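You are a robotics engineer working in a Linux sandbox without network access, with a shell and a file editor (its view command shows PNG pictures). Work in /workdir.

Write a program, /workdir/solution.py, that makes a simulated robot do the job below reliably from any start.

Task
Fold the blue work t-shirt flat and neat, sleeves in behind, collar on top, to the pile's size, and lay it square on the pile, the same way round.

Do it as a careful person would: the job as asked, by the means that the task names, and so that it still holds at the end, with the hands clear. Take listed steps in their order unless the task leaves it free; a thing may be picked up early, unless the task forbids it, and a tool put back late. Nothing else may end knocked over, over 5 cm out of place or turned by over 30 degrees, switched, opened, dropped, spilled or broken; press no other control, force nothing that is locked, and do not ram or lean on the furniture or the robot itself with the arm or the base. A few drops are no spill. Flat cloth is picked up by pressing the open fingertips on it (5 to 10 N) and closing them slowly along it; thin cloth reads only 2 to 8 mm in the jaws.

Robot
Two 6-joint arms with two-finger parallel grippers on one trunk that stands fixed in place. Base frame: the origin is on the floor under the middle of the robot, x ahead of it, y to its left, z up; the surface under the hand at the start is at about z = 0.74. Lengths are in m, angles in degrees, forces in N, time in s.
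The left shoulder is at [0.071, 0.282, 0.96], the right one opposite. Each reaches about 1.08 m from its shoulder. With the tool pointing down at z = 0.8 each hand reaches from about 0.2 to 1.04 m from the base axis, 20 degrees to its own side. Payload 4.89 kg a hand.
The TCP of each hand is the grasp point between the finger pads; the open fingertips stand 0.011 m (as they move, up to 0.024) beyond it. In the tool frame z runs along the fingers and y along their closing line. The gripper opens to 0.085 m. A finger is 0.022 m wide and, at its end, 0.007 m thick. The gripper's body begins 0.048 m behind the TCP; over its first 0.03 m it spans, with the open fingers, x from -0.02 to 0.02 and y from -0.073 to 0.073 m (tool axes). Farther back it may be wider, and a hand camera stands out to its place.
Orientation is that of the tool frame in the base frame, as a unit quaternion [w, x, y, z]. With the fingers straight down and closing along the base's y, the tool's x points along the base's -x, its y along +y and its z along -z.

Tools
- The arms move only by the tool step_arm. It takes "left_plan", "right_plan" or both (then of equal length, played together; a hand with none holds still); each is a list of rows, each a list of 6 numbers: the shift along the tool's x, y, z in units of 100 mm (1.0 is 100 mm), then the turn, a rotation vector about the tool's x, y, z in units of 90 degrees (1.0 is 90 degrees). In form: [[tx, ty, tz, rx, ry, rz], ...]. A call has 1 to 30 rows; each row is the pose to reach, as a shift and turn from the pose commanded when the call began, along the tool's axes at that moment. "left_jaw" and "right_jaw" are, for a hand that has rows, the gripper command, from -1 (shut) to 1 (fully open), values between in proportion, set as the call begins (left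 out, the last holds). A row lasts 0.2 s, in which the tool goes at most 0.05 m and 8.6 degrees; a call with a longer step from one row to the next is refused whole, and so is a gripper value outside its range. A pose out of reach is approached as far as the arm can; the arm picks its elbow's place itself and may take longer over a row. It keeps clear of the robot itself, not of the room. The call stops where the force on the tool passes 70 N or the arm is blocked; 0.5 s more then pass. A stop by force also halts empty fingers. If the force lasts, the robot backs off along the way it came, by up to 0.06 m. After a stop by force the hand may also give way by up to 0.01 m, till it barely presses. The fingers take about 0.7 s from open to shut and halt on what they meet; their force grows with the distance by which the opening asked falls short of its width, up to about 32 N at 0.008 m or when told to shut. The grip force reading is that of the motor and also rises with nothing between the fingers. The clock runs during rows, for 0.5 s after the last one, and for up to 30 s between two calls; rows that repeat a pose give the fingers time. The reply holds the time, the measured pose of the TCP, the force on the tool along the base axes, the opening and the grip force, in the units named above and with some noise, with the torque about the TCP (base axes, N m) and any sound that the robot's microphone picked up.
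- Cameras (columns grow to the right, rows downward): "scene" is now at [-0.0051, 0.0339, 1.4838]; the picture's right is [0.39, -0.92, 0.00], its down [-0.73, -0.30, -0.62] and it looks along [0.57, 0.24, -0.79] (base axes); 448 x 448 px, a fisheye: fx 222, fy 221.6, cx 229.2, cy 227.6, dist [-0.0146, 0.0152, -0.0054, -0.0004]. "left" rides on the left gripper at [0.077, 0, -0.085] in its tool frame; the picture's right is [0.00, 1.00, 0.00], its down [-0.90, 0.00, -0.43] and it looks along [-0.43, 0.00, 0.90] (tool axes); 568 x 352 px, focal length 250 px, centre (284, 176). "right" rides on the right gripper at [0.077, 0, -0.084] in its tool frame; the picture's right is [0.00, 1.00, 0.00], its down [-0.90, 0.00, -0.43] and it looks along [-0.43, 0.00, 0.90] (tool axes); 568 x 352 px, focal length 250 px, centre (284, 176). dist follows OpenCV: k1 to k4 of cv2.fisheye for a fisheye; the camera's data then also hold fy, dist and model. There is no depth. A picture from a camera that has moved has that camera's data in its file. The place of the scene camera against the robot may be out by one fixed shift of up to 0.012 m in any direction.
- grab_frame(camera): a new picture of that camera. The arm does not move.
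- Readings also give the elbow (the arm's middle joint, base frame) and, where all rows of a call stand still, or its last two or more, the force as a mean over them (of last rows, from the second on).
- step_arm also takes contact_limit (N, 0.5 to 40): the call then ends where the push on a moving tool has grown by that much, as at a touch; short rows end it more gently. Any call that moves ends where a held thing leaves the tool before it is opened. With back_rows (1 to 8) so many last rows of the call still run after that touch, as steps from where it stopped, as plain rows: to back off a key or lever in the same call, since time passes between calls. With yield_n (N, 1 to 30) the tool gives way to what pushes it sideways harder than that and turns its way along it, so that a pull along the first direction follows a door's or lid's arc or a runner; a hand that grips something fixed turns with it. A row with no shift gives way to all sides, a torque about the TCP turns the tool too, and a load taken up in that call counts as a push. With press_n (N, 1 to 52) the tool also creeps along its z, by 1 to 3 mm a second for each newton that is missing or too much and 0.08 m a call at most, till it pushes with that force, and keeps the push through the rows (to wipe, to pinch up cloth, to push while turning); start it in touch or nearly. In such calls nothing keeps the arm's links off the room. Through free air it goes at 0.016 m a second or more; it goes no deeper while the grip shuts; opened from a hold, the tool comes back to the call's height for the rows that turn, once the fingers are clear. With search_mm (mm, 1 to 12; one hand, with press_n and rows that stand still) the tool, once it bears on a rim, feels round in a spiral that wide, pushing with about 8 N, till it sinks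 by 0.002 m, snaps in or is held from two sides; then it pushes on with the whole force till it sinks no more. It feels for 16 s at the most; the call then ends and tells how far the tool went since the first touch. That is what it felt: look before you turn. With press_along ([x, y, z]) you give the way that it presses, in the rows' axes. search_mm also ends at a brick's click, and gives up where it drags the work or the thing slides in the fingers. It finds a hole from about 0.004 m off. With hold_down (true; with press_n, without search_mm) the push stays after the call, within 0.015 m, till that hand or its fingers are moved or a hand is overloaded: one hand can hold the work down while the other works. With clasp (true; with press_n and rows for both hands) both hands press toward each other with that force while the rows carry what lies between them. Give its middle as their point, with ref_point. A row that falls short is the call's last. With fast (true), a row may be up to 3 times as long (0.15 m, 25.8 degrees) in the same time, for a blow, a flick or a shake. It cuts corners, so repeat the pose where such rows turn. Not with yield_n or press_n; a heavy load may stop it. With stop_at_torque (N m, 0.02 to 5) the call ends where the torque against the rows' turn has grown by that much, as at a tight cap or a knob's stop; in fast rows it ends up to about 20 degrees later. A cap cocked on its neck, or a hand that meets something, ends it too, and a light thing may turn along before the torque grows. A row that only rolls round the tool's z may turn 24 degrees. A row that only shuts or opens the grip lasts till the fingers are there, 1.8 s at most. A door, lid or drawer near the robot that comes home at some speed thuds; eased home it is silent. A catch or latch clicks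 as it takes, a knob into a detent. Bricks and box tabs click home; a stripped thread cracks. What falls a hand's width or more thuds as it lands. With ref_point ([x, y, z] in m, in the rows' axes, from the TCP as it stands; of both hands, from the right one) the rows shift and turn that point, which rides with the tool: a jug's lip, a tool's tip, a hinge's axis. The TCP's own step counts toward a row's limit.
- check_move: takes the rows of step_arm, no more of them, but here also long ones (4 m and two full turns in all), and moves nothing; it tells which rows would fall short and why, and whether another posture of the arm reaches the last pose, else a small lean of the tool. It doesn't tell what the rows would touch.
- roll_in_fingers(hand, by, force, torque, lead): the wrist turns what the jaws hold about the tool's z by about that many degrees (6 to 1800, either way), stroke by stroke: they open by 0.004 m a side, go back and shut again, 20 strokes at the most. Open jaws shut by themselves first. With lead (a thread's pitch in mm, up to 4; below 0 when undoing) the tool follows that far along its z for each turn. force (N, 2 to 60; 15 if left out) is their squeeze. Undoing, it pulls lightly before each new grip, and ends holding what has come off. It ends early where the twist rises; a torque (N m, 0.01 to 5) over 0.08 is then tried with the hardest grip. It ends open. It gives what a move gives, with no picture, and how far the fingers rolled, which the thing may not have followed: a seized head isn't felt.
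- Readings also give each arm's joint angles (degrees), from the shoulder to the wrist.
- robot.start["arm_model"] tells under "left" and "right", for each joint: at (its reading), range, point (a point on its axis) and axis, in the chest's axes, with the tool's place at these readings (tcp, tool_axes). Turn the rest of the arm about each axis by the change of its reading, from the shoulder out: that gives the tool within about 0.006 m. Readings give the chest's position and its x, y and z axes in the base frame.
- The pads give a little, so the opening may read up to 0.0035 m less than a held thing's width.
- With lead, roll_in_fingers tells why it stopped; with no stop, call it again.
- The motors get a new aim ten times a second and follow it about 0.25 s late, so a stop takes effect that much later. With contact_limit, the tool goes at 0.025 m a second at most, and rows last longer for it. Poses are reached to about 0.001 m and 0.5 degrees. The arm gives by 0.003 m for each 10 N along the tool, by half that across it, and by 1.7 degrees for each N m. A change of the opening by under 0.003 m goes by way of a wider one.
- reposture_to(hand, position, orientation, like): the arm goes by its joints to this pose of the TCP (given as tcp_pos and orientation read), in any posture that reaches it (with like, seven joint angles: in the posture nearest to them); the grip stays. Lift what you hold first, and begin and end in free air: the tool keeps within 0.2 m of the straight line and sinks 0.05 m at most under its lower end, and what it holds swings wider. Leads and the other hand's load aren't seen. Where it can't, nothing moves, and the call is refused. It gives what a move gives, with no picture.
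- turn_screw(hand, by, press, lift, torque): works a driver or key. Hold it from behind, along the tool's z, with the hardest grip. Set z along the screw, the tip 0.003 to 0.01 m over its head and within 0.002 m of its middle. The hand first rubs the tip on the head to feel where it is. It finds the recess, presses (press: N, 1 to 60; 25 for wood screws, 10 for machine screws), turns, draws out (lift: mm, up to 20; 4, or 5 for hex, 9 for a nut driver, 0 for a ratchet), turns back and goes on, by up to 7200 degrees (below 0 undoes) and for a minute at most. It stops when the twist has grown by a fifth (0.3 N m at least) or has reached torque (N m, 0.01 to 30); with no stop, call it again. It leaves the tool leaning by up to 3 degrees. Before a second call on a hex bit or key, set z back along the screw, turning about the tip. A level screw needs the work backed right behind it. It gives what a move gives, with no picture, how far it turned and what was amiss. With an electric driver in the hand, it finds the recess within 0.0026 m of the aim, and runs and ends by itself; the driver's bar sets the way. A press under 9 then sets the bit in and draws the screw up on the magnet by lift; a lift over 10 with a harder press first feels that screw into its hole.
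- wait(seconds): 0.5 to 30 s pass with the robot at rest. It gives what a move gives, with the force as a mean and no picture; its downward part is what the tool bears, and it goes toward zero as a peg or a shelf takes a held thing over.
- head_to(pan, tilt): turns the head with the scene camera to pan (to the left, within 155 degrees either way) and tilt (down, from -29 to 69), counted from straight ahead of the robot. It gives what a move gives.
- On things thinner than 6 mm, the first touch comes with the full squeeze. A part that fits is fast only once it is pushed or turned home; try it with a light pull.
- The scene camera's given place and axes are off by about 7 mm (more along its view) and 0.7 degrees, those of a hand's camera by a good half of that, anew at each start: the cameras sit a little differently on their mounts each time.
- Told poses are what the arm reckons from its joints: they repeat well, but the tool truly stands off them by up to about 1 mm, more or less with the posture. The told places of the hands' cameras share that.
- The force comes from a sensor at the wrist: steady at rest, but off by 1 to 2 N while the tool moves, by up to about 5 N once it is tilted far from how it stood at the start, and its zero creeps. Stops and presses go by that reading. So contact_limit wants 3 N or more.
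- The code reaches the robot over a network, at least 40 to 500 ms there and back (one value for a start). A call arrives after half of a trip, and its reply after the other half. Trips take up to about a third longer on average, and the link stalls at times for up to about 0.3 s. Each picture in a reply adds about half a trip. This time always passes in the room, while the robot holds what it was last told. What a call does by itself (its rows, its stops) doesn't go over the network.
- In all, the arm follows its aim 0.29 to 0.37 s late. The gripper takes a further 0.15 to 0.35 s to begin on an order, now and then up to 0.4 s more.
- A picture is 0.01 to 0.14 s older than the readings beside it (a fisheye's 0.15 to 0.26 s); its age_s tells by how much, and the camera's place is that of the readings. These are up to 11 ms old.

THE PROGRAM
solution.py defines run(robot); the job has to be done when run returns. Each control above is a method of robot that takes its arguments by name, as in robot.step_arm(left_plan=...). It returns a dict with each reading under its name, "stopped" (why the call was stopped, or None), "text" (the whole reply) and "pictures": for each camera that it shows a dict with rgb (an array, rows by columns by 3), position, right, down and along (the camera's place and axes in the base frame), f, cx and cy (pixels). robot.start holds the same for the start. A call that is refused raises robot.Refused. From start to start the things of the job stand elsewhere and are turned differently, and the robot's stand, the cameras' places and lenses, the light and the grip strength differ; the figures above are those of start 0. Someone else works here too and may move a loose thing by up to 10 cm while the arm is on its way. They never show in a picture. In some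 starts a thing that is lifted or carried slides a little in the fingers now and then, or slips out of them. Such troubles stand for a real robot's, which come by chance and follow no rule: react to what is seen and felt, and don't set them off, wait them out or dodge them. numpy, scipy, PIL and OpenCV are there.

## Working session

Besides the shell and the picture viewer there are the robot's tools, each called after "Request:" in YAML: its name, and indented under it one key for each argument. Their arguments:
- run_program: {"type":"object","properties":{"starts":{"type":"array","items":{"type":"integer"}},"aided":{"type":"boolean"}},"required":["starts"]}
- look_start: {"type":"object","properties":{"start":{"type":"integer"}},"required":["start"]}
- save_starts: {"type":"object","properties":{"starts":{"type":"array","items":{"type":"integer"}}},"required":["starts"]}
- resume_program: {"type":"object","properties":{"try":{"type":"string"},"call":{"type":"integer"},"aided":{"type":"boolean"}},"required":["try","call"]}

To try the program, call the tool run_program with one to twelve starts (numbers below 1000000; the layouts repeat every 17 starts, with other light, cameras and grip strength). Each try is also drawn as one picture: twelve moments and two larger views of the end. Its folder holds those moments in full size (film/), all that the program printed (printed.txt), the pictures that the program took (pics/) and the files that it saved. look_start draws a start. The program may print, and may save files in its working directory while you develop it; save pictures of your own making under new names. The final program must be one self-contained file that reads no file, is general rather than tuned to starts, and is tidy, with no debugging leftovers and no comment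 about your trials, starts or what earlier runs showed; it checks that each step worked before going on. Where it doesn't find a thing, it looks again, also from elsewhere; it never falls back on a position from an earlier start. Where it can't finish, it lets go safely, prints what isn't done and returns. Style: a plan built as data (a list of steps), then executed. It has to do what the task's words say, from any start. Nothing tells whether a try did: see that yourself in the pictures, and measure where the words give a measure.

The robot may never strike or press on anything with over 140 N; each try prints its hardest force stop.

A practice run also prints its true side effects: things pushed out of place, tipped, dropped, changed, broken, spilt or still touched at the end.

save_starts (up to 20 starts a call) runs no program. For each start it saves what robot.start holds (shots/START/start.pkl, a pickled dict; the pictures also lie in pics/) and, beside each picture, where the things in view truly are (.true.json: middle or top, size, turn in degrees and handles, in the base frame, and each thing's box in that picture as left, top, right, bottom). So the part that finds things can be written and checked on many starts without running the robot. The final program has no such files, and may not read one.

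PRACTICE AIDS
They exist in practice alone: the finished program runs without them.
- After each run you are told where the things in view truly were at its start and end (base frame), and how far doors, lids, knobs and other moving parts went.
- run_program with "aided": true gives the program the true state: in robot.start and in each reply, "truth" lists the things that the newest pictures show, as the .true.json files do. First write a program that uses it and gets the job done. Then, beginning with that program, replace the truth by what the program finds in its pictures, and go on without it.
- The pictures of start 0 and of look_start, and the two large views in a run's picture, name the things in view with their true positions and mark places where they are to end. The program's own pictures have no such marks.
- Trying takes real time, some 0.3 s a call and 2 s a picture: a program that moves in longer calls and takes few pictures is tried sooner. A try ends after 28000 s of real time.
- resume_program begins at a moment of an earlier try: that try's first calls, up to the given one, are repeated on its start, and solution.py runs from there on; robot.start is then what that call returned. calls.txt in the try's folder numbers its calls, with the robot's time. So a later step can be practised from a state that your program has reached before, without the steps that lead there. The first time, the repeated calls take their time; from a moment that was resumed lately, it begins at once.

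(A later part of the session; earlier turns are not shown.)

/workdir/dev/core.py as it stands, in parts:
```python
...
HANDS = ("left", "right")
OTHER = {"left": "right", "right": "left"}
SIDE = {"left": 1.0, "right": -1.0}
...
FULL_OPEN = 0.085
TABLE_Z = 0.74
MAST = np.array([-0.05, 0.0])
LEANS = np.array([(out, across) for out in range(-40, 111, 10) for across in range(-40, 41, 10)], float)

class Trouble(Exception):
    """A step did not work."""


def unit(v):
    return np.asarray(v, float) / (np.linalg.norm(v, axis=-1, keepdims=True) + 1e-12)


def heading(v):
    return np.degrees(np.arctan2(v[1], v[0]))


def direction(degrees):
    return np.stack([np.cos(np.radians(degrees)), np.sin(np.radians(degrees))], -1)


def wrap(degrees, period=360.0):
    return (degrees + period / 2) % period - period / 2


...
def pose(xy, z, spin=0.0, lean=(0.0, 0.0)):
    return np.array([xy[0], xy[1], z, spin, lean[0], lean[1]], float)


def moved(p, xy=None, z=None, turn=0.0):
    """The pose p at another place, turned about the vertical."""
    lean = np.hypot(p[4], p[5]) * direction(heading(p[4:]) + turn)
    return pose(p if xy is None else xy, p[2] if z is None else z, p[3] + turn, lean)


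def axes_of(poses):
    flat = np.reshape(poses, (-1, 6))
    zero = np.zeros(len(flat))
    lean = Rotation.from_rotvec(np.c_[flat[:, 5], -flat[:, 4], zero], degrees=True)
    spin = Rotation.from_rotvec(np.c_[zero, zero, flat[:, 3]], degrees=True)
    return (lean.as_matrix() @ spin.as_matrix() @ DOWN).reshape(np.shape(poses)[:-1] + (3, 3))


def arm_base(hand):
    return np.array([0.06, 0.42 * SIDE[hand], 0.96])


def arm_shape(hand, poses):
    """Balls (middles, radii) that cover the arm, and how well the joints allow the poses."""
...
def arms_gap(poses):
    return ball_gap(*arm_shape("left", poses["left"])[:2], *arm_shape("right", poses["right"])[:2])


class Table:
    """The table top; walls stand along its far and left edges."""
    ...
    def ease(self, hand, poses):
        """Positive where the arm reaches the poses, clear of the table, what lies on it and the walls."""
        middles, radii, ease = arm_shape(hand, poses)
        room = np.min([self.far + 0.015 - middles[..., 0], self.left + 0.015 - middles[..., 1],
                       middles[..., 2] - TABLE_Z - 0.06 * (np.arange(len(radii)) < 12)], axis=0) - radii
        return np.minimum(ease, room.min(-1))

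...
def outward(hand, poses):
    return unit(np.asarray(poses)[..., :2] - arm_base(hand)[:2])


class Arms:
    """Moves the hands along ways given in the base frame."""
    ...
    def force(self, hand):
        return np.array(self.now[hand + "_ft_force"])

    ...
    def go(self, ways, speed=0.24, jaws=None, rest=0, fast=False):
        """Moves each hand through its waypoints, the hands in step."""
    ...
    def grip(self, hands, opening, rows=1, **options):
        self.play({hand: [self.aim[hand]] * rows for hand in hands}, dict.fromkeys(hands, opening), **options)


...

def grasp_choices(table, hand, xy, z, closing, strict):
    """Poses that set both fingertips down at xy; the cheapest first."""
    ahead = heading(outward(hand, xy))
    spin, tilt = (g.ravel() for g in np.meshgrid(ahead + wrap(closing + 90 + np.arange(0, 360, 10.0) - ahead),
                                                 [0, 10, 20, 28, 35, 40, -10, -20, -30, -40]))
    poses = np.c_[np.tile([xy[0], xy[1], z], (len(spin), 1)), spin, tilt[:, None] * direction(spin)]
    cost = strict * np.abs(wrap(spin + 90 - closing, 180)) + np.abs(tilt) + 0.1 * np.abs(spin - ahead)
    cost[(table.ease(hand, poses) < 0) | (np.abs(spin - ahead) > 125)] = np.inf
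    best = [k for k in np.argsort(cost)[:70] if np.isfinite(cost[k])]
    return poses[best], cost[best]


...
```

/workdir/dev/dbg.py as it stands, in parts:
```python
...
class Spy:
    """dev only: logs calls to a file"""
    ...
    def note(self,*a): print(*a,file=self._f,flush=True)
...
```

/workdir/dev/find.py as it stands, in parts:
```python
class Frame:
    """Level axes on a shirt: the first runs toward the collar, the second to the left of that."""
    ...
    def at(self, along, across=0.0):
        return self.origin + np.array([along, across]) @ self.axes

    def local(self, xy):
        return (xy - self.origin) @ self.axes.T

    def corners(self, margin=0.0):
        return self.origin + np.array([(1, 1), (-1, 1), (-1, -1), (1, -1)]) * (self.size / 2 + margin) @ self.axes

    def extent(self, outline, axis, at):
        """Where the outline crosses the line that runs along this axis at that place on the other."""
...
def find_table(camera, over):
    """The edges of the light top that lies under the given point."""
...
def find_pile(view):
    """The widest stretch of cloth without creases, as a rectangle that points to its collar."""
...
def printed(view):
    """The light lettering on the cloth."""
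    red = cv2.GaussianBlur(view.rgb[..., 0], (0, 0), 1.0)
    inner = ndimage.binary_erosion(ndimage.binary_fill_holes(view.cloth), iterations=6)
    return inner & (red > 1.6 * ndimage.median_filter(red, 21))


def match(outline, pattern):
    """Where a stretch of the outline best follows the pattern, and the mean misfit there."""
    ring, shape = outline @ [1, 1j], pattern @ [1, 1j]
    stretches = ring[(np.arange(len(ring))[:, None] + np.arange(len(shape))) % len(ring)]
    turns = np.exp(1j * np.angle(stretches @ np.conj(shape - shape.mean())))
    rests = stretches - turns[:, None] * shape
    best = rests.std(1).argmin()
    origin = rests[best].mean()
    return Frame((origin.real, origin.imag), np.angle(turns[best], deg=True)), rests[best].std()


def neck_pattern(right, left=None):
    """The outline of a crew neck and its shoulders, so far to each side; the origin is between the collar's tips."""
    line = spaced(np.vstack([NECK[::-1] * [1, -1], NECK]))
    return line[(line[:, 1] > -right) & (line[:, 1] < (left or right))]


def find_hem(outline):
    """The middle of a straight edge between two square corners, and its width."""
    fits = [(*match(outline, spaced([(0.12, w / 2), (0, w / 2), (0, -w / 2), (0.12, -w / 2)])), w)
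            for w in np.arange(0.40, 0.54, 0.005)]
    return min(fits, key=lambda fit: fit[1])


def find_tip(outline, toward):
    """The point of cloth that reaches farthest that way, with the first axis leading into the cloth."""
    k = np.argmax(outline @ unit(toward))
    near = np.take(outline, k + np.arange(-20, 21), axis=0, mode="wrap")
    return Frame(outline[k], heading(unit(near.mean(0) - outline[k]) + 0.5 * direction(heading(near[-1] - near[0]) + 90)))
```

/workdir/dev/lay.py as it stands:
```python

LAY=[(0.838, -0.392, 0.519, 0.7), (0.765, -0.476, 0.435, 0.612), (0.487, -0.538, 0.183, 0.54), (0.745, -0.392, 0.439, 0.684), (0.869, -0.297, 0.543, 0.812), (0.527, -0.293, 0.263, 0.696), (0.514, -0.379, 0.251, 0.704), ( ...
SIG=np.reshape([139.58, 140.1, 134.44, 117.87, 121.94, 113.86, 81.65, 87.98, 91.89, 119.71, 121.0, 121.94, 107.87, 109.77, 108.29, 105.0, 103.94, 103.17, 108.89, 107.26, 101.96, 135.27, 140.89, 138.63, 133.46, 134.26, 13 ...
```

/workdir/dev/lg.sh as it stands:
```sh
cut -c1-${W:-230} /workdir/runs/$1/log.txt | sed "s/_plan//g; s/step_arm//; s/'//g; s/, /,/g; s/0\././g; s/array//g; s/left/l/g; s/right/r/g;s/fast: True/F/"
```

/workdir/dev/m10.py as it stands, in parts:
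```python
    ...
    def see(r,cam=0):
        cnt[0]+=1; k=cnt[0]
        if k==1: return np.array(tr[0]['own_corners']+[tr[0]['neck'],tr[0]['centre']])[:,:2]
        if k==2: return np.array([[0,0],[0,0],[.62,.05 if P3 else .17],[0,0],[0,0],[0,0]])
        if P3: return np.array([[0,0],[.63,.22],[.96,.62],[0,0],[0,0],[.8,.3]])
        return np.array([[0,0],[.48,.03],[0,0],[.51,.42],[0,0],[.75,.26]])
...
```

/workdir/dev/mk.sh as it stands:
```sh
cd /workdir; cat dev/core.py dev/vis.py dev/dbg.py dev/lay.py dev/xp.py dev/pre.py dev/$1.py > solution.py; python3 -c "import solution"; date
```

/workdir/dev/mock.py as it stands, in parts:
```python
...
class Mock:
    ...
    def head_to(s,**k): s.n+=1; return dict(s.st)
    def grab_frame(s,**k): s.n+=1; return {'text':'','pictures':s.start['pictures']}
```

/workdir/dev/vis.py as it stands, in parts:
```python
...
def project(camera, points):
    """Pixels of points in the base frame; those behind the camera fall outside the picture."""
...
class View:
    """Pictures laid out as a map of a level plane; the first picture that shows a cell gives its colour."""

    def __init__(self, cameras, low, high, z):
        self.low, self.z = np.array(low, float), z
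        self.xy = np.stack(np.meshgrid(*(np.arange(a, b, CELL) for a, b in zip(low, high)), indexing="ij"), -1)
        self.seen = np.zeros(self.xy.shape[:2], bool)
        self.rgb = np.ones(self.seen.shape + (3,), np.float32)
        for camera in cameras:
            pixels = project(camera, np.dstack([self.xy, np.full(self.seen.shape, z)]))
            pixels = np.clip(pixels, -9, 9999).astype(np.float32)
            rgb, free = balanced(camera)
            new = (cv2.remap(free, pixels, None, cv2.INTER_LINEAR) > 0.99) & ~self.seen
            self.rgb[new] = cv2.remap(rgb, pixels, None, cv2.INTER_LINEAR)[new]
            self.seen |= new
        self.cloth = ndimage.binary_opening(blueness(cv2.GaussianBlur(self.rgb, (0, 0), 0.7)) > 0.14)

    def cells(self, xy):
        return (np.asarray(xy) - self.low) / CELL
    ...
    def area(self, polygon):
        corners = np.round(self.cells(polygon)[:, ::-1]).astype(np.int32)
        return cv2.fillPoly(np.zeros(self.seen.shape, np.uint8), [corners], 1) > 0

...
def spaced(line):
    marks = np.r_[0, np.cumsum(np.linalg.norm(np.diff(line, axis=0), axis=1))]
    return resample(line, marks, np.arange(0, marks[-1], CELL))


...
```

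```bash
cd /workdir; W=210 sh dev/lg.sh 009_start28 | sed -n '5,8p;24,35p;41,49p'
```

```text
4 [15r 5.1s]  {l: 3} l:[.447,.122,.766] F[-1.1,.9,4.8] w.04 
5 [66r 11.1s]  {l: 1,l_jaw: -1.0} l:[.447,.121,.768] F[-1.6,-.8,7.9] w.004 
6 [130r 18.0s]  {l: 30} l:[.626,.44,1.216] F[-.3,.2,-.5] w.0033 
7 [141r 19.3s]  {l: 2} l:[.626,.51,1.15] F[-.1,-.5,-.7] w.0033 
21 [445r 58.1s]  {l: 1,r: 1} l:[.407,.581,1.35] F[-.1,-.7,-.9] w.0035 r:[.407,-.06,1.351] F[-.1,.9,-.8] w.004 
22 [456r 6.2s]  {l: 1,r: 1} l:[.408,.587,1.35] F[-.1,-.7,-.6] w.0035 r:[.407,-.067,1.35] F[.3,.9,-.8] w.004 
23 [462r 61.3s]  {l: 1,r: 1} l:[.407,.593,1.35] F[-.3,-1.0,-.7] w.0035 r:[.407,-.072,1.35] F[-.2,1.3,-.6] w.004 
24 [468r 62.5s]  {l: 1,r: 1} l:[.407,.599,1.35] F[-.1,-1.4,-.8] w.004 r:[.407,-.079,1.35] F[.0,1.6,-.6] w.004 
25 [474r 63.6s]  {l: 1,r: 1} l:[.407,.605,1.35] F[-.1,-1.8,-.3] w.004 r:[.407,-.084,1.35] F[-.1,1.6,-.6] w.004 
26 [507r 68.4s]  {l: 19,r: 19} l:[.987,.605,.775] F[-.5,.3,-2.1] w.0035 r:[.987,-.085,.775] F[.3,1.1,-.6] w.004 
27 [518r 7.2s]  {l: 1,l_jaw: -.18,r: 1,r_jaw: -.18} l:[.987,.605,.775] F[.0,1.5,-1.3] w.0348 r:[.987,-.084,.775] F[.4,-.5,-.3] w.0352 
28 [526r 71.5s]  {l: 2,r: 2} l:[.987,.605,.846] F[.3,1.1,-1.8] w.0348 r:[.987,-.084,.845] F[.2,-.5,-.8] w.0352 
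29 [528r 73.9s]  {F,l: 7,l_jaw: 1.0,r: 7} l:[.596,.27,1.3] F[-.8,-.7,.4] w.0851 r:[.449,-.3,1.15] F[-.4,-.1,-.2] w.0352 
30 [529r 73.9s] grab_frame {camera: l} taken ([[.498,.509,.742],[.523,.023,.743],[.999,-.075,.754],[.999,.618,.755]],[.892,.269,.746],.75,.772)
31 [530r 73.9s] grab_frame {camera: scene} taken ([[.498,.509,.742],[.523,.023,.743],[.999,-.075,.754],[.999,.618,.755]],[.892,.269,.746],.75,.772)
grasp {l: ([.513,.491,.764,.   ,.   ,.   ]),r: ([.538,.041,.764,.   ,.   ,.   ])}
37 [609r 89.1s]  {l: 3,r: 3} l:[.627,.471,1.49] F[-.2,.1,-1.3] w.0035 r:[.627,.048,1.49] F[1.0,-.1,-2.1] w.0029 
38 [618r 9.7s]  {l: 3,r: 3} l:[.627,.478,1.49] F[-.3,-.1,-1.5] w.0035 r:[.627,.042,1.49] F[.7,.1,-1.7] w.0029 
39 [628r 92.3s]  {l: 3,r: 3} l:[.627,.484,1.491] F[-.2,-.7,-1.6] w.0035 r:[.628,.036,1.49] F[.7,.9,-2.0] w.0029 
40 [630r 92.3s] grab_frame {camera: scene} taken ([[.624,.486,1.465],[.632,.048,1.466],[.619,.039,.934],[.637,.489,.932]],[.651,.258,.832],.1,1.49)
41 [650r 95.6s]  {l: 10,r: 10} l:[.34,.484,1.49] F[.0,-1.5,-.7] w.0035 r:[.34,.036,1.49] F[.8,.9,-1.2] w.0029 
42 [665r 98.0s]  {F,l: 7,r: 7} l:[.907,.483,.861] F[-.2,-1.6,-.4] w.004 r:[.907,.036,.861] F[.4,1.5,-1.2] w.0033 
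43 [683r 99.9s]  {l: 5,r: 5} l:[1.006,.484,.771] F[-1.7,-.7,2.1] w.004 r:[1.007,.036,.771] F[-.1,.8,-.5] w.0033 
44 [697r 101.7s]  {l: 1,l_jaw: -.18,r: 1,r_jaw: -.18} l:[1.006,.484,.77] F[-.2,.7,.7] w.0348 r:[1.007,.036,.771] F[.4,-.3,-.5] w.0352 
45 [705r 103.0s]  {l: 2,r: 2} l:[1.007,.484,.84] F[.2,.1,-.4] w.0348 r:[1.007,.036,.84] F[.7,-.4,-1.5] w.0348 
```

```bash
cd /workdir; python3 - <<'E'
p='/workdir/dev/core.py'; s=open(p).read()
s=s.replace("self.far + 0.015 - middles[..., 0], self.left + 0.015 - middles[..., 1]","self.far - middles[..., 0], self.left - middles[..., 1]")
i=s.index("def grasp_choices")
s=s[:i]+'''def grasp_choices(table, hand, xy, closing, strict, turn):
    """Poses that set both fingertips down at xy and leave room for the turn to come; the cheapest first."""
    ahead = heading(outward(hand, xy))
    spin, tilt = (g.ravel() for g in np.meshgrid(ahead + wrap(closing + 90 + np.arange(0, 360, 10.0) - ahead),
                                                 [0, 10, 20, 28, 35, 40, -10, -20, -30, -40]))
    poses = np.c_[np.tile([xy[0], xy[1], PINCH_Z], (len(spin), 1)), spin, tilt[:, None] * direction(spin)]
    twist = np.maximum(np.abs(spin - ahead), np.abs(spin + 0.7 * turn - ahead))
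    cost = strict * np.abs(wrap(spin + 90 - closing, 180)) + np.abs(tilt) + 0.1 * twist
    cost[(table.ease(hand, poses) < 0) | (twist > 125)] = np.inf
    best = np.argsort(cost)[:60]
    return poses[best], cost[best]


def choose_grasps(table, spots, standing, strict=1.0, turn=0.0):
    """A pose for each hand's (place, closing direction) with the arms clear of each other, and the cost."""
    found = {hand: grasp_choices(table, hand, *spots[hand], strict, turn) if hand in spots
             else (standing[hand][None], np.zeros(1)) for hand in HANDS}
    (left, left_cost), (right, right_cost) = found["left"], found["right"]
    gap = arms_gap({"left": left[:, None], "right": right[None]})
    cost = np.where(gap > 0.03, left_cost[:, None] + right_cost + 500 * np.maximum(0.08 - gap, 0), np.inf)
    picks = dict(zip(HANDS, np.unravel_index(cost.argmin(), cost.shape)))
    return {hand: found[hand][0][picks[hand]] for hand in spots}, cost.min()
'''
s=s.replace("TABLE_Z = 0.74\n","TABLE_Z = 0.74\nPINCH_Z = TABLE_Z + 0.0245\n")
s=s.replace('''    """A step did not work."""
''','''    """A step did not work."""


class Missed(Trouble):
    """A step did not work, but it can simply be tried again."""
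''')
open(p,'w').write(s)
p='/workdir/dev/vis.py'; s=open(p).read()
s=s.replace("def __init__(self, cameras, low, high, z):","def __init__(self, cameras, low, high, z, balls=()):")
s=s.replace('''> 0.99) & ~self.seen
''','''> 0.99) & ~self.seen
            rays = unit(points - camera["position"])
            for middle, radius in balls:
                offset = middle - camera["position"]
                new &= rays @ offset < np.sqrt(max(offset @ offset - (radius + 0.015) ** 2, 0))
''').replace('''            pixels = project(camera, np.dstack([self.xy, np.full(self.seen.shape, z)]))
            pixels = np.clip(pixels, -9, 9999).astype(np.float32)''','''            pixels = np.clip(project(camera, points), -9, 9999).astype(np.float32)''').replace('''        for camera in cameras:
''','''        points = np.dstack([self.xy, np.full(self.seen.shape, z)])
        for camera in cameras:
''')
open(p,'w').write(s)
E
cat > dev/job.py <<'E'


# ---------------------------------------------------------------- the job
SHIRT_LENGTH = 0.66
SLEEVE_REACH = 0.335
LOW = 0.035


class Job:
    """What is known about the work, and the skills that the steps share."""

    def __init__(self, robot):
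        self.robot, self.arms = robot, Arms(robot)
        self.table = self.pile = self.view = None
        self.pile_top = TABLE_Z + 0.04
        self.holding = set()

    def picture(self, camera, z=TABLE_Z + 0.005):
        balls = [ball for hand in HANDS if hand != camera for ball in zip(*arm_shape(hand, self.arms.aim[hand])[:2])]
        self.view = View([self.robot.grab_frame(camera=camera)["pictures"][camera]],
                         (self.table.near - 0.06, self.table.right), (self.table.far + 0.03, self.table.left + 0.03),
                         z, balls)
        return self.view

    def look(self, hand, xy, height=0.5, z=TABLE_Z + 0.005):
        """A view round xy from this hand's camera; the other hand steps aside if it is free."""
        place = np.asarray(xy) - [0.16 * height, 0]
        excess = max(np.linalg.norm(place - arm_base(hand)[:2]) - (0.9 - 0.55 * height), 0)
        out = outward(hand, place)
        ways = {hand: pose(place - excess * out, TABLE_Z + height, 0, np.degrees(np.arctan2(excess, height)) * out)}
        if OTHER[hand] not in self.holding:
            ways[OTHER[hand]] = rest_pose(OTHER[hand])
        self.arms.go({h: [p] for h, p in ways.items()}, 0.6, {hand: FULL_OPEN}, rest=1, fast=True)
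        return self.picture(hand, z)

    def shirt(self):
        """The shirt's outline in the newest view."""
        blobs = self.view.blobs(self.view.cloth & ~self.view.area(self.pile.corners(0.03)), 0.012)
        if not blobs:
            raise Missed("the shirt is not in view")
        return self.view.outline(blobs[0])

    def measure_pile(self):
        for _ in range(3):
            pile = find_pile(self.look("right", self.pile.origin, 0.5, self.pile_top - 0.005))
            if pile is not None:
                centred, self.pile = np.linalg.norm(pile.origin - self.pile.origin) < 0.06, pile
                if centred:
                    return
        raise Missed("the pile is not in view")

    def lane(self):
        """The y of the free stretch of table where the shirt is spread."""
        edge = self.pile.corners()[:, 1].max()
        return min((edge + self.table.left) / 2, edge + 0.4)

    def descend(self, grasps, opening):
        """Sets the open fingertips just over the cloth, if that still lies as it was seen."""
        arms, seen = self.arms, self.view
        over = {hand: p + np.r_[-0.1 * axes_of(p)[:, 2], 0, 0, 0] for hand, p in grasps.items()}
        arms.go({hand: [p] for hand, p in over.items()}, 0.55, dict.fromkeys(grasps, opening), fast=True)
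        for hand, p in grasps.items():
            now = self.picture(hand)
            near = now.seen & seen.seen & (np.linalg.norm(now.xy - p[:2], axis=-1) < 0.06)
            if ndimage.binary_erosion(near & (now.cloth != seen.cloth), iterations=5).any():
                raise Missed("the shirt has moved")
        arms.go({hand: [moved(p, z=p[2] + 0.015)] for hand, p in grasps.items()}, rest=2)

    def pinch(self, spots, opening=0.035, strict=3.0, turn=0.0):
        """Presses the open fingertips on the cloth at each hand's (place, closing direction) and shuts them."""
        arms = self.arms
        grasps, cost = choose_grasps(self.table, spots, arms.aim, strict, turn)
        if not np.isfinite(cost):
            raise Trouble("the cloth lies out of reach")
        self.descend(grasps, opening)
        idle = {hand: arms.force(hand)[2] for hand in grasps}
        for _ in range(5):
            arms.go({hand: [p] for hand, p in grasps.items()}, 0.04)
            pushes = {hand: arms.force(hand)[2] - idle[hand] for hand in grasps}
            if all(4 < push < 11 for push in pushes.values()):
                break
            for hand, push in pushes.items():
                grasps[hand][2] += np.clip(0.0003 * (push - 7), -0.002, 0.006)
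        arms.grip(grasps, 0)
        self.holding |= set(grasps)
        if min(arms.width(hand) for hand in grasps) < 0.001:
            self.release(grasps)
            raise Missed("the fingers shut on nothing")

    def release(self, hands, opening=0.04):
        self.arms.grip(hands, opening)
        self.holding -= set(hands)
        self.arms.go({hand: [moved(self.arms.aim[hand], z=self.arms.aim[hand][2] + 0.08)] for hand in hands})

    def held_line(self):
        """The middle between the hands, the heading square to their line, and their distance."""
        left, right = (self.arms.aim[hand][:2] for hand in HANDS)
        return (left + right) / 2, wrap(heading(left - right) - 90), np.linalg.norm(left - right)

    def carry(self, stops, **options):
        """Both hands carry the cloth between them through stops of (middle, heading, distance, height)."""
        before = self.held_line()[1]
        self.arms.go({hand: [pose(Frame(middle, angle).at(0, SIDE[hand] * width / 2), TABLE_Z + height,
                                  self.arms.aim[hand][3] + angle - before)
                             for middle, angle, width, height in stops] for hand in HANDS}, **options)

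    def stretch(self):
        """Parts the hands till the cloth between them is taut. Returns their distance."""
        def tension():
            return (self.arms.force("right")[1] - self.arms.force("left")[1]) / 2

        slack = tension()
        while self.held_line()[2] < 0.72 and tension() < slack + 0.6:
            self.arms.go({hand: [p + [0, 0.017 * SIDE[hand], 0, 0, 0, 0]] for hand, p in self.arms.aim.items()})
        return self.held_line()[2] - 0.01


def rest_pose(hand):
    return pose((0.45, 0.45 * SIDE[hand]), TABLE_Z + 0.4)


def farthest_x(y, width, reach):
    """How far ahead both hands get when they stand so far apart round y."""
    return min(arm_base(hand)[0] + np.sqrt(reach ** 2 - (y + SIDE[hand] * width / 2 - arm_base(hand)[1]) ** 2)
               for hand in HANDS)


def survey(job):
    arms = job.arms
    over = job.held_line()[0]
    for pan in (0, -25, 25):
        job.robot.head_to(pan=pan + heading(over), tilt=48)
        job.table = arms.table = find_table(job.robot.grab_frame(camera="scene")["pictures"]["scene"], over)
        job.pile = find_pile(job.picture("scene", job.pile_top)) or find_pile(job.picture("right", job.pile_top))
        if job.pile is not None:
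            return job.measure_pile()
    raise Missed("the pile is not in view")


def take_corner(job):
    job.picture("scene")
    job.look("left", find_tip(job.shirt(), (-1, 0)).at(0.04), 0.35)
    tip = find_tip(job.shirt(), (-1, 0.2))
    job.pinch({"left": (tip.at(0.014), tip.angle + 90)}, 0.04, 1.0)


def hang_out(job):
    x, y, held = np.clip(job.table.near + 0.2, 0.55, 0.7), job.lane(), job.arms.aim["left"]
    job.arms.go({"left": [pose(xy, TABLE_Z + height, held[3]) for xy, height in
                          ((held, 0.36), ((x, y - 0.2), 0.84), ((x, y - 0.1), 0.74), ((x, y + 0.25), 0.41))]})


def take_lowest(job):
    job.look("right", job.arms.aim["left"][:2] - [0, 0.47], 0.33)
    tip = find_tip(job.shirt(), (0, -1))
    job.pinch({"right": (tip.at(0.016), tip.angle + 90)}, 0.04, 0.3)


def spread(job):
    """Pulls the cloth taut between the hands and draws it over the table, away from the robot."""
    y, width = job.lane(), min(job.held_line()[2], 0.6)
    first = max(job.table.near + 0.04, 0.38)
    job.carry([((first + 0.1, y), 0, width, 0.45), ((first, y), 0, width, 0.6)], rest=2)
    width = job.stretch()
    last = min(first + 0.56, job.table.far - 0.11, farthest_x(y, width, 1.0))
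    job.carry([((last, y), 0, width, max(0.6 - (last - first), 0.06)), ((last, y), 0, width, 0.05)])


def open_out(job):
    """Changes the hold to the corner that trails and spreads the shirt anew, until its hem lies open."""
    for _ in range(4):
        if len(job.holding) == 2:
            spread(job)
            job.picture("scene")
            hem, misfit, _ = find_hem(job.shirt())
            if misfit < 0.012 and abs(hem.angle) < 35:
                return job.release(HANDS)
            job.release(["left" if find_tip(job.shirt(), (-1, 0)).origin[1] > job.lane() else "right"], 0.05)
        hand, = set(HANDS) - job.holding
        job.picture("scene")
        job.look(hand, find_tip(job.shirt(), (-1, 0)).at(0.04), 0.33)
        tip = find_tip(job.shirt(), (-1, 0))
        job.pinch({hand: (tip.at(0.016), tip.angle + 90)}, 0.04, 0.3)
    raise Trouble("the hem does not come to lie open")


def take_hem(job):
    job.look("left", (max(job.table.near + 0.18, 0.52), job.lane()), 0.45)
    hem, misfit, width = find_hem(job.shirt())
    if misfit > 0.012:
        raise Trouble("the hem does not lie open")
    job.pinch({hand: (hem.at(hem.extent(job.shirt(), 0, across)[0] + 0.016, across), hem.angle + 90)
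               for hand, across in (("left", width / 2 - 0.024), ("right", -job.pile.size[1] / 2 - 0.005))})


def lay_face_up(job):
    y, width = job.lane() + 0.02, job.held_line()[2] + 0.005
    first = min(job.table.far - 0.08, farthest_x(y, width, 0.88))
    last = max(first - SHIRT_LENGTH, 0.32)
    top = SHIRT_LENGTH + 0.08
    job.carry([((job.held_line()[0][0] + 0.08, y), 0, width, 0.25), ((first, y), 0, width, top)], rest=3)
    job.carry([((last, y), 0, width, top - (first - last) - 0.02)])
    job.release(["left"])


def take_shoulder(job):
    hem = job.arms.aim["right"]
    job.look("left", (hem[0] + 0.45, hem[1] + 0.15), 0.45)
    neck, misfit = match(job.shirt(), neck_pattern(0.18))
    if misfit > 0.008 or not printed(job.view)[job.view.area(job.shirt())].any():
        raise Trouble("the shirt does not lie face up")
    across = -job.pile.size[1] / 2 - 0.005
    spot = neck.at(neck.extent(job.shirt(), 0, across)[1] - 0.02, across)
    job.pinch({"left": (spot, heading(spot - hem[:2]) + 90)}, turn=90)


def fold_first_side(job):
    """The hands hold one fold line; laid down sideways, the shirt comes to lie on that side's sleeve."""
    middle, angle, _ = job.held_line()
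    width, top = SHIRT_LENGTH - 0.07, SLEEVE_REACH + job.pile.size[1] / 2 + 0.03
    x, y = max(job.table.near + 0.34, 0.78), max(job.pile.corners()[:, 1].max() + 0.06 + width / 2, 0.05)
    job.carry([(middle, angle, width, 0.3), ((0.5, y), -30, width, top), ((x - top + 0.03, y), 0, width, top)], rest=3)
    job.robot.grab_frame(camera="scene")  #DEV
    job.carry([((x - 0.04, y), 0, width, 0.05), ((x, y), 0, width, LOW)])
    job.release(HANDS)


def strip_frame(job):
    """Looks at the shirt as it lies sideways. The frame runs along the folded far edge, from the collar's tips."""
    job.look("left", (max(job.table.near + 0.34, 0.78) - 0.17, job.lane()), 0.52)
    outline = job.shirt()
    frame = Frame(outline.mean(0), 90)
    ends = np.percentile(frame.local(outline)[:, 0], [0, 100]) + [0.08, -0.12]
    along = np.linspace(*ends, 20)
    slope, offset = np.polyfit(along, [frame.extent(outline, 1, at)[0] for at in along], 1)
    frame = Frame(frame.at(0, offset), 90 + np.degrees(np.arctan(slope)))
    return Frame(frame.at(frame.local(outline)[:, 0].max()), frame.angle), outline


def take_second_side(job):
    strip, outline = strip_frame(job)
    across = job.pile.size[1] + 0.004
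    hem, shoulder = strip.extent(outline, 0, across) + [0.016, -0.02]
    job.pinch({"left": (strip.at(shoulder, across), strip.angle + 90), "right": (strip.at(hem, across), strip.angle + 90)})


def fold_second_side(job):
    middle, angle, width = job.held_line()
    line = Frame(middle, angle)
    for stops, rest in (((0.02, 0.085), (0.12, 0.22), (0.22, 0.25)), 2), (((0.03, 0.06), (0.003, LOW)), 0):
        job.carry([(line.at(shift), angle, width + 0.012, height) for shift, height in stops], speed=0.2, rest=rest)
        job.robot.grab_frame(camera="scene")  #DEV
    job.release(HANDS)


def take_cross_fold(job):
    job.measure_pile()
    strip, outline = strip_frame(job)
    along = -job.pile.size[0] - 0.005
    far, near = strip.extent(outline, 1, along) + [0.02, -0.02]
    job.pinch({"left": (strip.at(along, near), strip.angle), "right": (strip.at(along, far), strip.angle)}, 0.04, turn=-90)


def lay_on_pile(job):
    """Both halves hang from the cross fold; drawn over the pile from its collar end, the hem half goes underneath."""
    middle, angle, width = job.held_line()
    pile, base = job.pile, job.pile_top - TABLE_Z
    half, top = pile.size[0] / 2, base + pile.size[0] + 0.05
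    job.carry([(middle, angle, width + 0.005, top)])
    job.robot.grab_frame(camera="scene")  #DEV
    job.carry([(pile.at(half + 0.01), pile.angle, width + 0.005, top)], speed=0.2, rest=3)
    job.robot.grab_frame(camera="scene")  #DEV
    job.carry([(pile.at(0.035 - half), pile.angle, width + 0.005, base + 0.07),
               (pile.at(0.005 - half), pile.angle, width + 0.005, base + LOW)], speed=0.2)
    job.robot.grab_frame(camera="scene")  #DEV
    job.release(HANDS)


def inspect(job):
    job.look("right", job.pile.origin, 0.4, job.pile_top + 0.01)
    job.robot.grab_frame(camera="scene")  #DEV


PLAN = [
    ("find the table and the pile", survey),
    ("pinch a corner of the shirt", take_corner),
    ("let the shirt hang out", hang_out),
    ("pinch the corner that hung lowest", take_lowest),
    ("open the shirt out", open_out),
    ("pinch the hem", take_hem),
    ("lay the shirt out face up", lay_face_up),
    ("pinch the shoulder on the first fold line", take_shoulder),
    ("fold the first side in behind", fold_first_side),
    ("pinch the second fold line", take_second_side),
    ("fold the second side in behind", fold_second_side),
    ("pinch the cross fold", take_cross_fold),
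    ("fold the shirt onto the pile", lay_on_pile),
    ("check the folded shirt", inspect),
]
E
cat > dev/e11.py <<'E'

def run(robot):
    import traceback
    robot=Spy(robot); job=Job(robot)
    for name,step in PLAN:
        for k in range(3):
            robot.note("##",name)
            try: step(job); break
            except Exception as e:
                print(robot._n,"FAIL",name,repr(e)[:100],[f.name for f in traceback.extract_tb(e.__traceback__)][2:])
                if not isinstance(e,Missed) or k==2:
                    robot.grab_frame(camera="scene"); return
    print("done",robot._n)
E
echo 'cd /workdir; cat dev/core.py dev/vis.py dev/find.py dev/job.py dev/dbg.py dev/$1.py > solution.py; python3 -c "import solution"; date' > dev/mk.sh; sh dev/mk.sh e11
```

```text
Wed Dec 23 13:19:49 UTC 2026
```

```bash
cd /workdir; cat > dev/m11.py <<'E'
import sys,json,os,time,traceback; sys.path.insert(0,'/workdir/dev'); os.chdir('/tmp')
os.environ['OMP_NUM_THREADS']=os.environ['OPENBLAS_NUM_THREADS']='1'
from mock import *
exec(open('/workdir/dev/lay.py').read())
HALF=np.vstack([[(0,0.235),(0.385,0.235),(0.37,0.275),(0.51,0.335)],S.NECK[::-1]+[0.66,0]])
SH=np.vstack([HALF*[1,-1],HALF[::-1]])
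def ring(P): P=np.array(P,float); return S.spaced(np.vstack([P,P[:1]]))
def one(n):
    import io,contextlib; out=io.StringIO()
    with contextlib.redirect_stdout(out):
        tr=json.load(open(f'/workdir/shots/{n}/pics/000_scene.true.json'))['things']; _,_,x0,yl=LAY[n]
        p=max((t for t in tr if t['name'].startswith('folded')),key=lambda t:t['centre'][2])
        m=Mock(n); m.table=S.Table(x0,x0+.75,yl-1.4,yl); job=S.Job(m); st={}
        st['pile']=S.Frame(p['centre'][:2],p['yaw']+90,np.array([.372,.286]))
        S.find_table=lambda *a:m.table; S.find_pile=lambda v:st['pile']
        class V: 
            seen=cloth=np.ones((2,2),bool); xy=np.zeros((2,2,2)); area=lambda s,o:s.seen
        def pic(*a,**k): job.view=V(); return job.view
        job.picture=pic; S.printed=lambda v:v.seen; job.shirt=lambda:st['o']
        A=np.array(tr[0]['own_corners'][0][:2]); st['o']=ring([A,A+[.2,-.15],A+[.2,.05]])
        job.arms.force=lambda h:np.array([0,-S.SIDE[h]*max(job.held_line()[2]-st.get('w',.7)+.02,0)*30,7*(job.arms.aim[h][2]<.77)])
        sp=S.spread
        def spread(job):
            sp(job); c,_,w=job.held_line(); f=max(x0+.12,.46)
            if 'w' not in st: st['o']=ring([c+[0,-.35],c+[0,.35],[f+.05,c[1]+.12]]); st['w']=.64
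            else: st['o']=ring([c+[0,-.235],c+[0,.235],[f,c[1]+.235],[f,c[1]-.235]])
        S.spread=spread
        rel=job.release
        def release(*a,**k): st['h']={h:job.arms.aim[h].copy() for h in S.HANDS}; rel(*a,**k)
        job.release=release
        cg=S.choose_grasps
        def choose(*a,**k):
            g,c=cg(*a,**k)
            if c>40 and sys._getframe(1).f_code.co_name=='pinch': print('  ',step.__name__,'cost',round(c) if c<1e9 else c,*[np.round(v,2) for v in g.values()])
            return g,c
        S.choose_grasps=choose
        def put(ang,lo,hi,slack=0):
            F=S.Frame(st['h']['right'][:2],ang); P=ring(SH); P[:,1]=np.clip(P[:,1],lo,hi)
            st['o']=ring(F.origin+(P+[-.016-slack,.148])@F.axes)
        if hasattr(S,'push_pile'):
            pp=S.push_pile
            def push(job,axis,shift):
                pp(job,axis,shift); P=st['pile']; st['pile']=S.Frame(P.origin+shift*P.axes[axis],P.angle,P.size); print('   push',axis,round(shift,3))
            S.push_pile=push
        print('layout',n); t=time.time()
        for name,step,*_ in S.PLAN:
            try: step(job)
            except Exception as e:
                print('   FAIL',name,repr(e),[f.lineno for f in traceback.extract_tb(e.__traceback__)][1:]); break
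            if step is S.hang_out: c=job.arms.aim['left'][:2]; st['o']=ring([c+[0,-.43],c+[.1,0],c-[.1,0]])
            if step is S.lay_face_up: put(0,-1,1,job.arms.aim['right'][2]-.79)
            if step is S.fold_first_side: put(90,-.15,1)
            if step is S.fold_second_side: st['h']['right'][0]+=.29; put(90,-.15,.14)
        print('   calls',m.n,round(m.st['time']),'cpu',round(time.time()-t,1))
    return out.getvalue()
from multiprocessing import Pool
with Pool(4,maxtasksperchild=1) as P:
    for o in P.imap(one,[int(a) for a in sys.argv[1:]] or range(17)): print(o,end='')
E
nproc; python3 dev/m11.py 2>&1 | cut -c1-200 | head -90
```

```text
2
layout 0
   take_shoulder cost 50 [  0.73   0.04   0.76  -0.02 -20.     0.01]
   take_cross_fold cost 64 [ 0.6   0.12  0.76 -0.   28.   -0.  ] [ 0.85  0.12  0.76 -0.   20.   -0.  ]
   FAIL fold the shirt onto the pile Trouble('the arms find no free way') [735, 567, 223]
   calls 89 140 cpu 2.6
layout 1
   FAIL fold the shirt onto the pile Trouble('the arms find no free way') [735, 567, 223]
   calls 77 123 cpu 2.7
layout 2
   calls 86 138 cpu 3.0
layout 3
   FAIL open the shirt out Trouble('the hem does not come to lie open') [648]
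   calls 66 105 cpu 2.3
layout 4
   take_shoulder cost inf [ 0.66  0.14  0.76 -0.03  0.   -0.  ]
   FAIL pinch the shoulder on the first fold line Trouble('the cloth lies out of reach') [678, 538]
   calls 50 78 cpu 1.9
layout 5
   take_shoulder cost inf [ 0.67  0.13  0.76 -0.03  0.   -0.  ]
   FAIL pinch the shoulder on the first fold line Trouble('the cloth lies out of reach') [678, 538]
   calls 49 80 cpu 1.9
layout 6
   FAIL open the shirt out Trouble('the hem does not come to lie open') [648]
   calls 66 103 cpu 1.7
layout 7
   take_cross_fold cost 43 [ 0.58  0.08  0.76 -0.   20.   -0.  ] [ 0.83  0.08  0.76  0.   10.    0.  ]
   FAIL fold the shirt onto the pile Trouble('the arms find no free way') [735, 567, 223]
   calls 77 122 cpu 2.6
layout 8
   take_hem cost 106 [0.69 0.74 0.76 0.05 0.   0.  ] [ 0.69  0.38  0.76 20.05 37.58 13.71]
call 57 {'gap': (-0.083, 9, 30), 'left': (-0.004, 9, 30)}
call 58 {'left': (-0.048, 5, 30), 'right': (-0.001, 20, 30)}
   take_cross_fold cost inf [0.64 0.45 0.76 0.   0.   0.  ] [  0.89   0.45   0.76 180.    -0.     0.  ]
   FAIL pinch the cross fold Trouble('the cloth lies out of reach') [725, 538]
   calls 77 131 cpu 3.0
layout 9
   take_shoulder cost inf [ 0.65  0.15  0.76 -0.03  0.   -0.  ]
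   FAIL pinch the shoulder on the first fold line Trouble('the cloth lies out of reach') [678, 538]
   calls 49 78 cpu 1.8
layout 10
   FAIL open the shirt out Trouble('the hem does not come to lie open') [648]
   calls 66 103 cpu 1.8
layout 11
   take_shoulder cost inf [ 0.69  0.09  0.76 -0.03  0.   -0.  ]
   FAIL pinch the shoulder on the first fold line Trouble('the cloth lies out of reach') [678, 538]
   calls 49 79 cpu 1.8
layout 12
   FAIL fold the shirt onto the pile Trouble('the arms find no free way') [735, 567, 223]
   calls 77 123 cpu 2.5
layout 13
   FAIL open the shirt out Trouble('the hem does not come to lie open') [648]
   calls 66 104 cpu 2.0
layout 14
   FAIL fold the shirt onto the pile Trouble('the arms find no free way') [735, 567, 223]
   calls 78 124 cpu 2.0
layout 15
   take_shoulder cost inf [ 0.69  0.09  0.76 -0.02  0.   -0.  ]
   FAIL pinch the shoulder on the first fold line Trouble('the cloth lies out of reach') [678, 538]
   calls 49 79 cpu 1.6
layout 16
   take_shoulder cost inf [ 0.53  0.26  0.76 -0.04  0.   -0.  ]
   FAIL pinch the shoulder on the first fold line Trouble('the cloth lies out of reach') [678, 538]
   calls 51 79 cpu 1.1
```

```bash
cd /workdir; cat > /tmp/k.py <<'E'
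import sys; sys.path.insert(0,'/workdir')
from solution import *
T=Table(.3,1.3,-.7,.9)
for y in (-0.15,-0.05,0.03,0.1,0.18):
  xs=0.06+np.sqrt(.92**2-(y+.42)**2)-0.05
  print('y',y,'xs',round(xs,2))
  for (x,dy,z) in ((.3,0,.8),(.3,0,.9),(.3,0,1.0),(.3,-.08,.85),(.22,0,.85),(.3,-.15,.85)):
    r=[]
    for lean in ((0,0),(0,30),(0,55)):
      R=pose((x,y+dy),z,0,lean)
      g,c=choose_grasps(T,{'left':((xs,y),90)},{'right':R},3,90)
      r.append((round(float(T.ease('right',R)),2),round(float(arms_gap({'left':pose((xs,y),PINCH_Z),'right':R})),2),float(np.round(c))))
    print('  ',x,dy,z,r)
E
python3 /tmp/k.py
```

```text
y -0.15 xs 0.89
   0.3 0 0.8 [(0.05, 0.16, 45.0), (-0.0, 0.2, 45.0), (-0.04, 0.23, 45.0)]
   0.3 0 0.9 [(0.1, 0.14, 45.0), (0.05, 0.18, 45.0), (0.0, 0.2, 45.0)]
   0.3 0 1.0 [(0.1, 0.15, 45.0), (0.06, 0.19, 45.0), (0.03, 0.19, 45.0)]
   0.3 -0.08 0.85 [(0.06, 0.23, 45.0), (0.0, 0.26, 45.0), (-0.01, 0.29, 45.0)]
   0.22 0 0.85 [(0.07, 0.19, 45.0), (-0.04, 0.21, 45.0), (-0.07, 0.24, 45.0)]
   0.3 -0.15 0.85 [(0.03, 0.29, 45.0), (-0.01, 0.33, 45.0), (-0.02, 0.36, 45.0)]
y -0.05 xs 0.85
   0.3 0 0.8 [(0.05, 0.09, 19.0), (0.05, 0.17, 19.0), (0.01, 0.19, 19.0)]
   0.3 0 0.9 [(0.1, 0.1, 19.0), (0.1, 0.12, 19.0), (0.02, 0.15, 19.0)]
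   0.3 0 1.0 [(0.1, 0.09, 19.0), (0.1, 0.12, 19.0), (0.07, 0.13, 19.0)]
   0.3 -0.08 0.85 [(0.09, 0.17, 19.0), (0.03, 0.21, 19.0), (-0.03, 0.24, 19.0)]
   0.22 0 0.85 [(0.07, 0.13, 19.0), (0.02, 0.16, 19.0), (-0.06, 0.19, 19.0)]
   0.3 -0.15 0.85 [(0.08, 0.24, 19.0), (0.0, 0.27, 19.0), (-0.01, 0.3, 19.0)]
y 0.03 xs 0.81
   0.3 0 0.8 [(0.05, 0.07, 15.0), (0.05, 0.19, 9.0), (0.03, 0.23, 9.0)]
   0.3 0 0.9 [(0.1, 0.04, 27.0), (0.1, 0.13, 9.0), (0.08, 0.16, 9.0)]
   0.3 0 1.0 [(0.1, 0.05, 22.0), (0.1, 0.08, 9.0), (0.1, 0.11, 9.0)]
   0.3 -0.08 0.85 [(0.09, 0.13, 9.0), (0.07, 0.22, 9.0), (0.01, 0.25, 9.0)]
   0.22 0 0.85 [(0.06, 0.07, 15.0), (0.06, 0.15, 9.0), (0.03, 0.18, 9.0)]
   0.3 -0.15 0.85 [(0.09, 0.19, 9.0), (0.03, 0.28, 9.0), (-0.03, 0.31, 9.0)]
y 0.1 xs 0.77
   0.3 0 0.8 [(0.05, 0.05, 21.0), (0.05, 0.17, 9.0), (0.02, 0.21, 9.0)]
   0.3 0 0.9 [(0.08, 0.01, 124.0), (0.1, 0.13, 9.0), (0.1, 0.15, 9.0)]
   0.3 0 1.0 [(0.1, 0.0, inf), (0.1, 0.06, 18.0), (0.1, 0.09, 9.0)]
   0.3 -0.08 0.85 [(0.09, 0.1, 9.0), (0.09, 0.21, 9.0), (0.07, 0.24, 9.0)]
   0.22 0 0.85 [(0.06, 0.03, 33.0), (0.07, 0.13, 9.0), (0.06, 0.16, 9.0)]
   0.3 -0.15 0.85 [(0.09, 0.17, 9.0), (0.07, 0.27, 9.0), (0.01, 0.29, 9.0)]
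y 0.18 xs 0.71
   0.3 0 0.8 [(0.03, 0.05, 25.0), (0.05, 0.14, 8.0), (0.01, 0.19, 8.0)]
   0.3 0 0.9 [(0.05, -0.02, inf), (0.08, 0.1, 8.0), (0.09, 0.13, 8.0)]
   0.3 0 1.0 [(0.07, -0.05, inf), (0.1, 0.05, 24.0), (0.1, 0.08, 9.0)]
   0.3 -0.08 0.85 [(0.07, 0.07, 12.0), (0.09, 0.18, 8.0), (0.07, 0.21, 8.0)]
   0.22 0 0.85 [(0.04, -0.02, inf), (0.06, 0.09, 8.0), (0.06, 0.12, 8.0)]
   0.3 -0.15 0.85 [(0.09, 0.13, 8.0), (0.09, 0.23, 8.0), (0.08, 0.26, 8.0)]
```

```bash
cd /workdir; python3 - <<'E'
p='/workdir/dev/job.py'; s=open(p).read()
s=s.replace('''    y, width = job.lane() + 0.02, job.held_line()[2] + 0.005
    first = min(job.table.far - 0.08, farthest_x(y, width, 0.88))
    last = max(first - SHIRT_LENGTH, 0.32)
    top = SHIRT_LENGTH + 0.08
''','''    width = job.held_line()[2] + 0.005
    y = max(job.pile.corners()[:, 1].max() + 0.15, -0.03) + width / 2
    first = min(job.table.far - 0.08, farthest_x(y, width, 0.925))
    last = max(first - SHIRT_LENGTH, 0.32)
    top = SHIRT_LENGTH + 0.06
''').replace('''    job.release(["left"])
''','''    job.release(["left"])
    job.arms.go({"right": [np.r_[job.arms.aim["right"][:4], 0, 35]]})
''').replace(" and abs(hem.angle) < 35","").replace("match(job.shirt(), neck_pattern(0.18))","match(job.shirt(), neck_pattern(0.18), 0)")
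open(p,'w').write(s)
p='/workdir/dev/find.py'; s=open(p).read()
s=s.replace("def match(outline, pattern):","def match(outline, pattern, facing=None):").replace('''    best = rests.std(1).argmin()
''','''    misfits = rests.std(1) + (facing is not None and np.abs(wrap(np.angle(turns, deg=True) - facing)) > 40)
    best = misfits.argmin()
''').replace("rests[best].std()","misfits[best]").replace("(0.12, -w / 2)])), w)","(0.12, -w / 2)]), 0), w)")
open(p,'w').write(s)
E
sh dev/mk.sh e11; python3 dev/m11.py 2>&1 | cut -c1-160 | grep -v "   calls" | head -70
```

```text
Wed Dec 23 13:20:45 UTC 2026
layout 0
   take_cross_fold cost 64 [ 0.6   0.12  0.76 -0.   28.   -0.  ] [ 0.85  0.12  0.76 -0.   20.   -0.  ]
   FAIL fold the shirt onto the pile Trouble('the arms find no free way') [738, 568, 223]
layout 1
   FAIL fold the shirt onto the pile Trouble('the arms find no free way') [738, 568, 223]
layout 2
layout 3
   FAIL fold the shirt onto the pile Trouble('the arms find no free way') [738, 568, 223]
layout 4
   take_cross_fold cost 165 [ 0.62  0.22  0.76 -0.   10.   -0.  ] [ 0.87  0.22  0.76 30.   30.31 17.5 ]
   FAIL fold the shirt onto the pile Trouble('the arms find no free way') [738, 568, 223]
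layout 5
layout 6
layout 7
   take_cross_fold cost 43 [ 0.58  0.08  0.76 -0.   20.   -0.  ] [ 0.83  0.08  0.76  0.   10.    0.  ]
   FAIL fold the shirt onto the pile Trouble('the arms find no free way') [738, 568, 223]
layout 8
   take_hem cost 106 [0.69 0.74 0.76 0.05 0.   0.  ] [ 0.69  0.38  0.76 20.05 37.58 13.71]
   take_shoulder cost inf [ 0.61  0.28  0.76 -0.03  0.   -0.  ]
   FAIL pinch the shoulder on the first fold line Trouble('the cloth lies out of reach') [681, 539]
layout 9
   take_cross_fold cost 85 [ 0.55  0.23  0.76  0.   28.    0.  ] [ 0.8   0.23  0.76  0.   28.    0.  ]
   FAIL fold the shirt onto the pile Trouble('the arms find no free way') [738, 568, 223]
layout 10
   take_cross_fold cost 40 [ 0.52  0.18  0.76  0.   10.    0.  ] [ 0.77  0.18  0.76  0.   10.    0.  ]
layout 11
   take_cross_fold cost 41 [ 0.52  0.18  0.76 -0.   10.   -0.  ] [ 0.77  0.18  0.76  0.   10.    0.  ]
layout 12
   FAIL fold the shirt onto the pile Trouble('the arms find no free way') [738, 568, 223]
layout 13
   take_cross_fold cost 41 [ 0.52  0.16  0.76 -0.   10.   -0.  ] [ 0.77  0.16  0.76  0.   10.    0.  ]
   FAIL fold the shirt onto the pile Trouble('the arms find no free way') [738, 568, 223]
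layout 14
   FAIL fold the shirt onto the pile Trouble('the arms find no free way') [738, 568, 223]
layout 15
   take_cross_fold cost 41 [ 0.52  0.17  0.76  0.   10.    0.  ] [ 0.77  0.17  0.76 -0.   10.   -0.  ]
layout 16
   take_cross_fold cost inf [ 0.57  0.35  0.76 -0.    0.   -0.  ] [  0.82   0.35   0.76 180.    -0.     0.  ]
   FAIL pinch the cross fold Trouble('the cloth lies out of reach') [728, 539]
```

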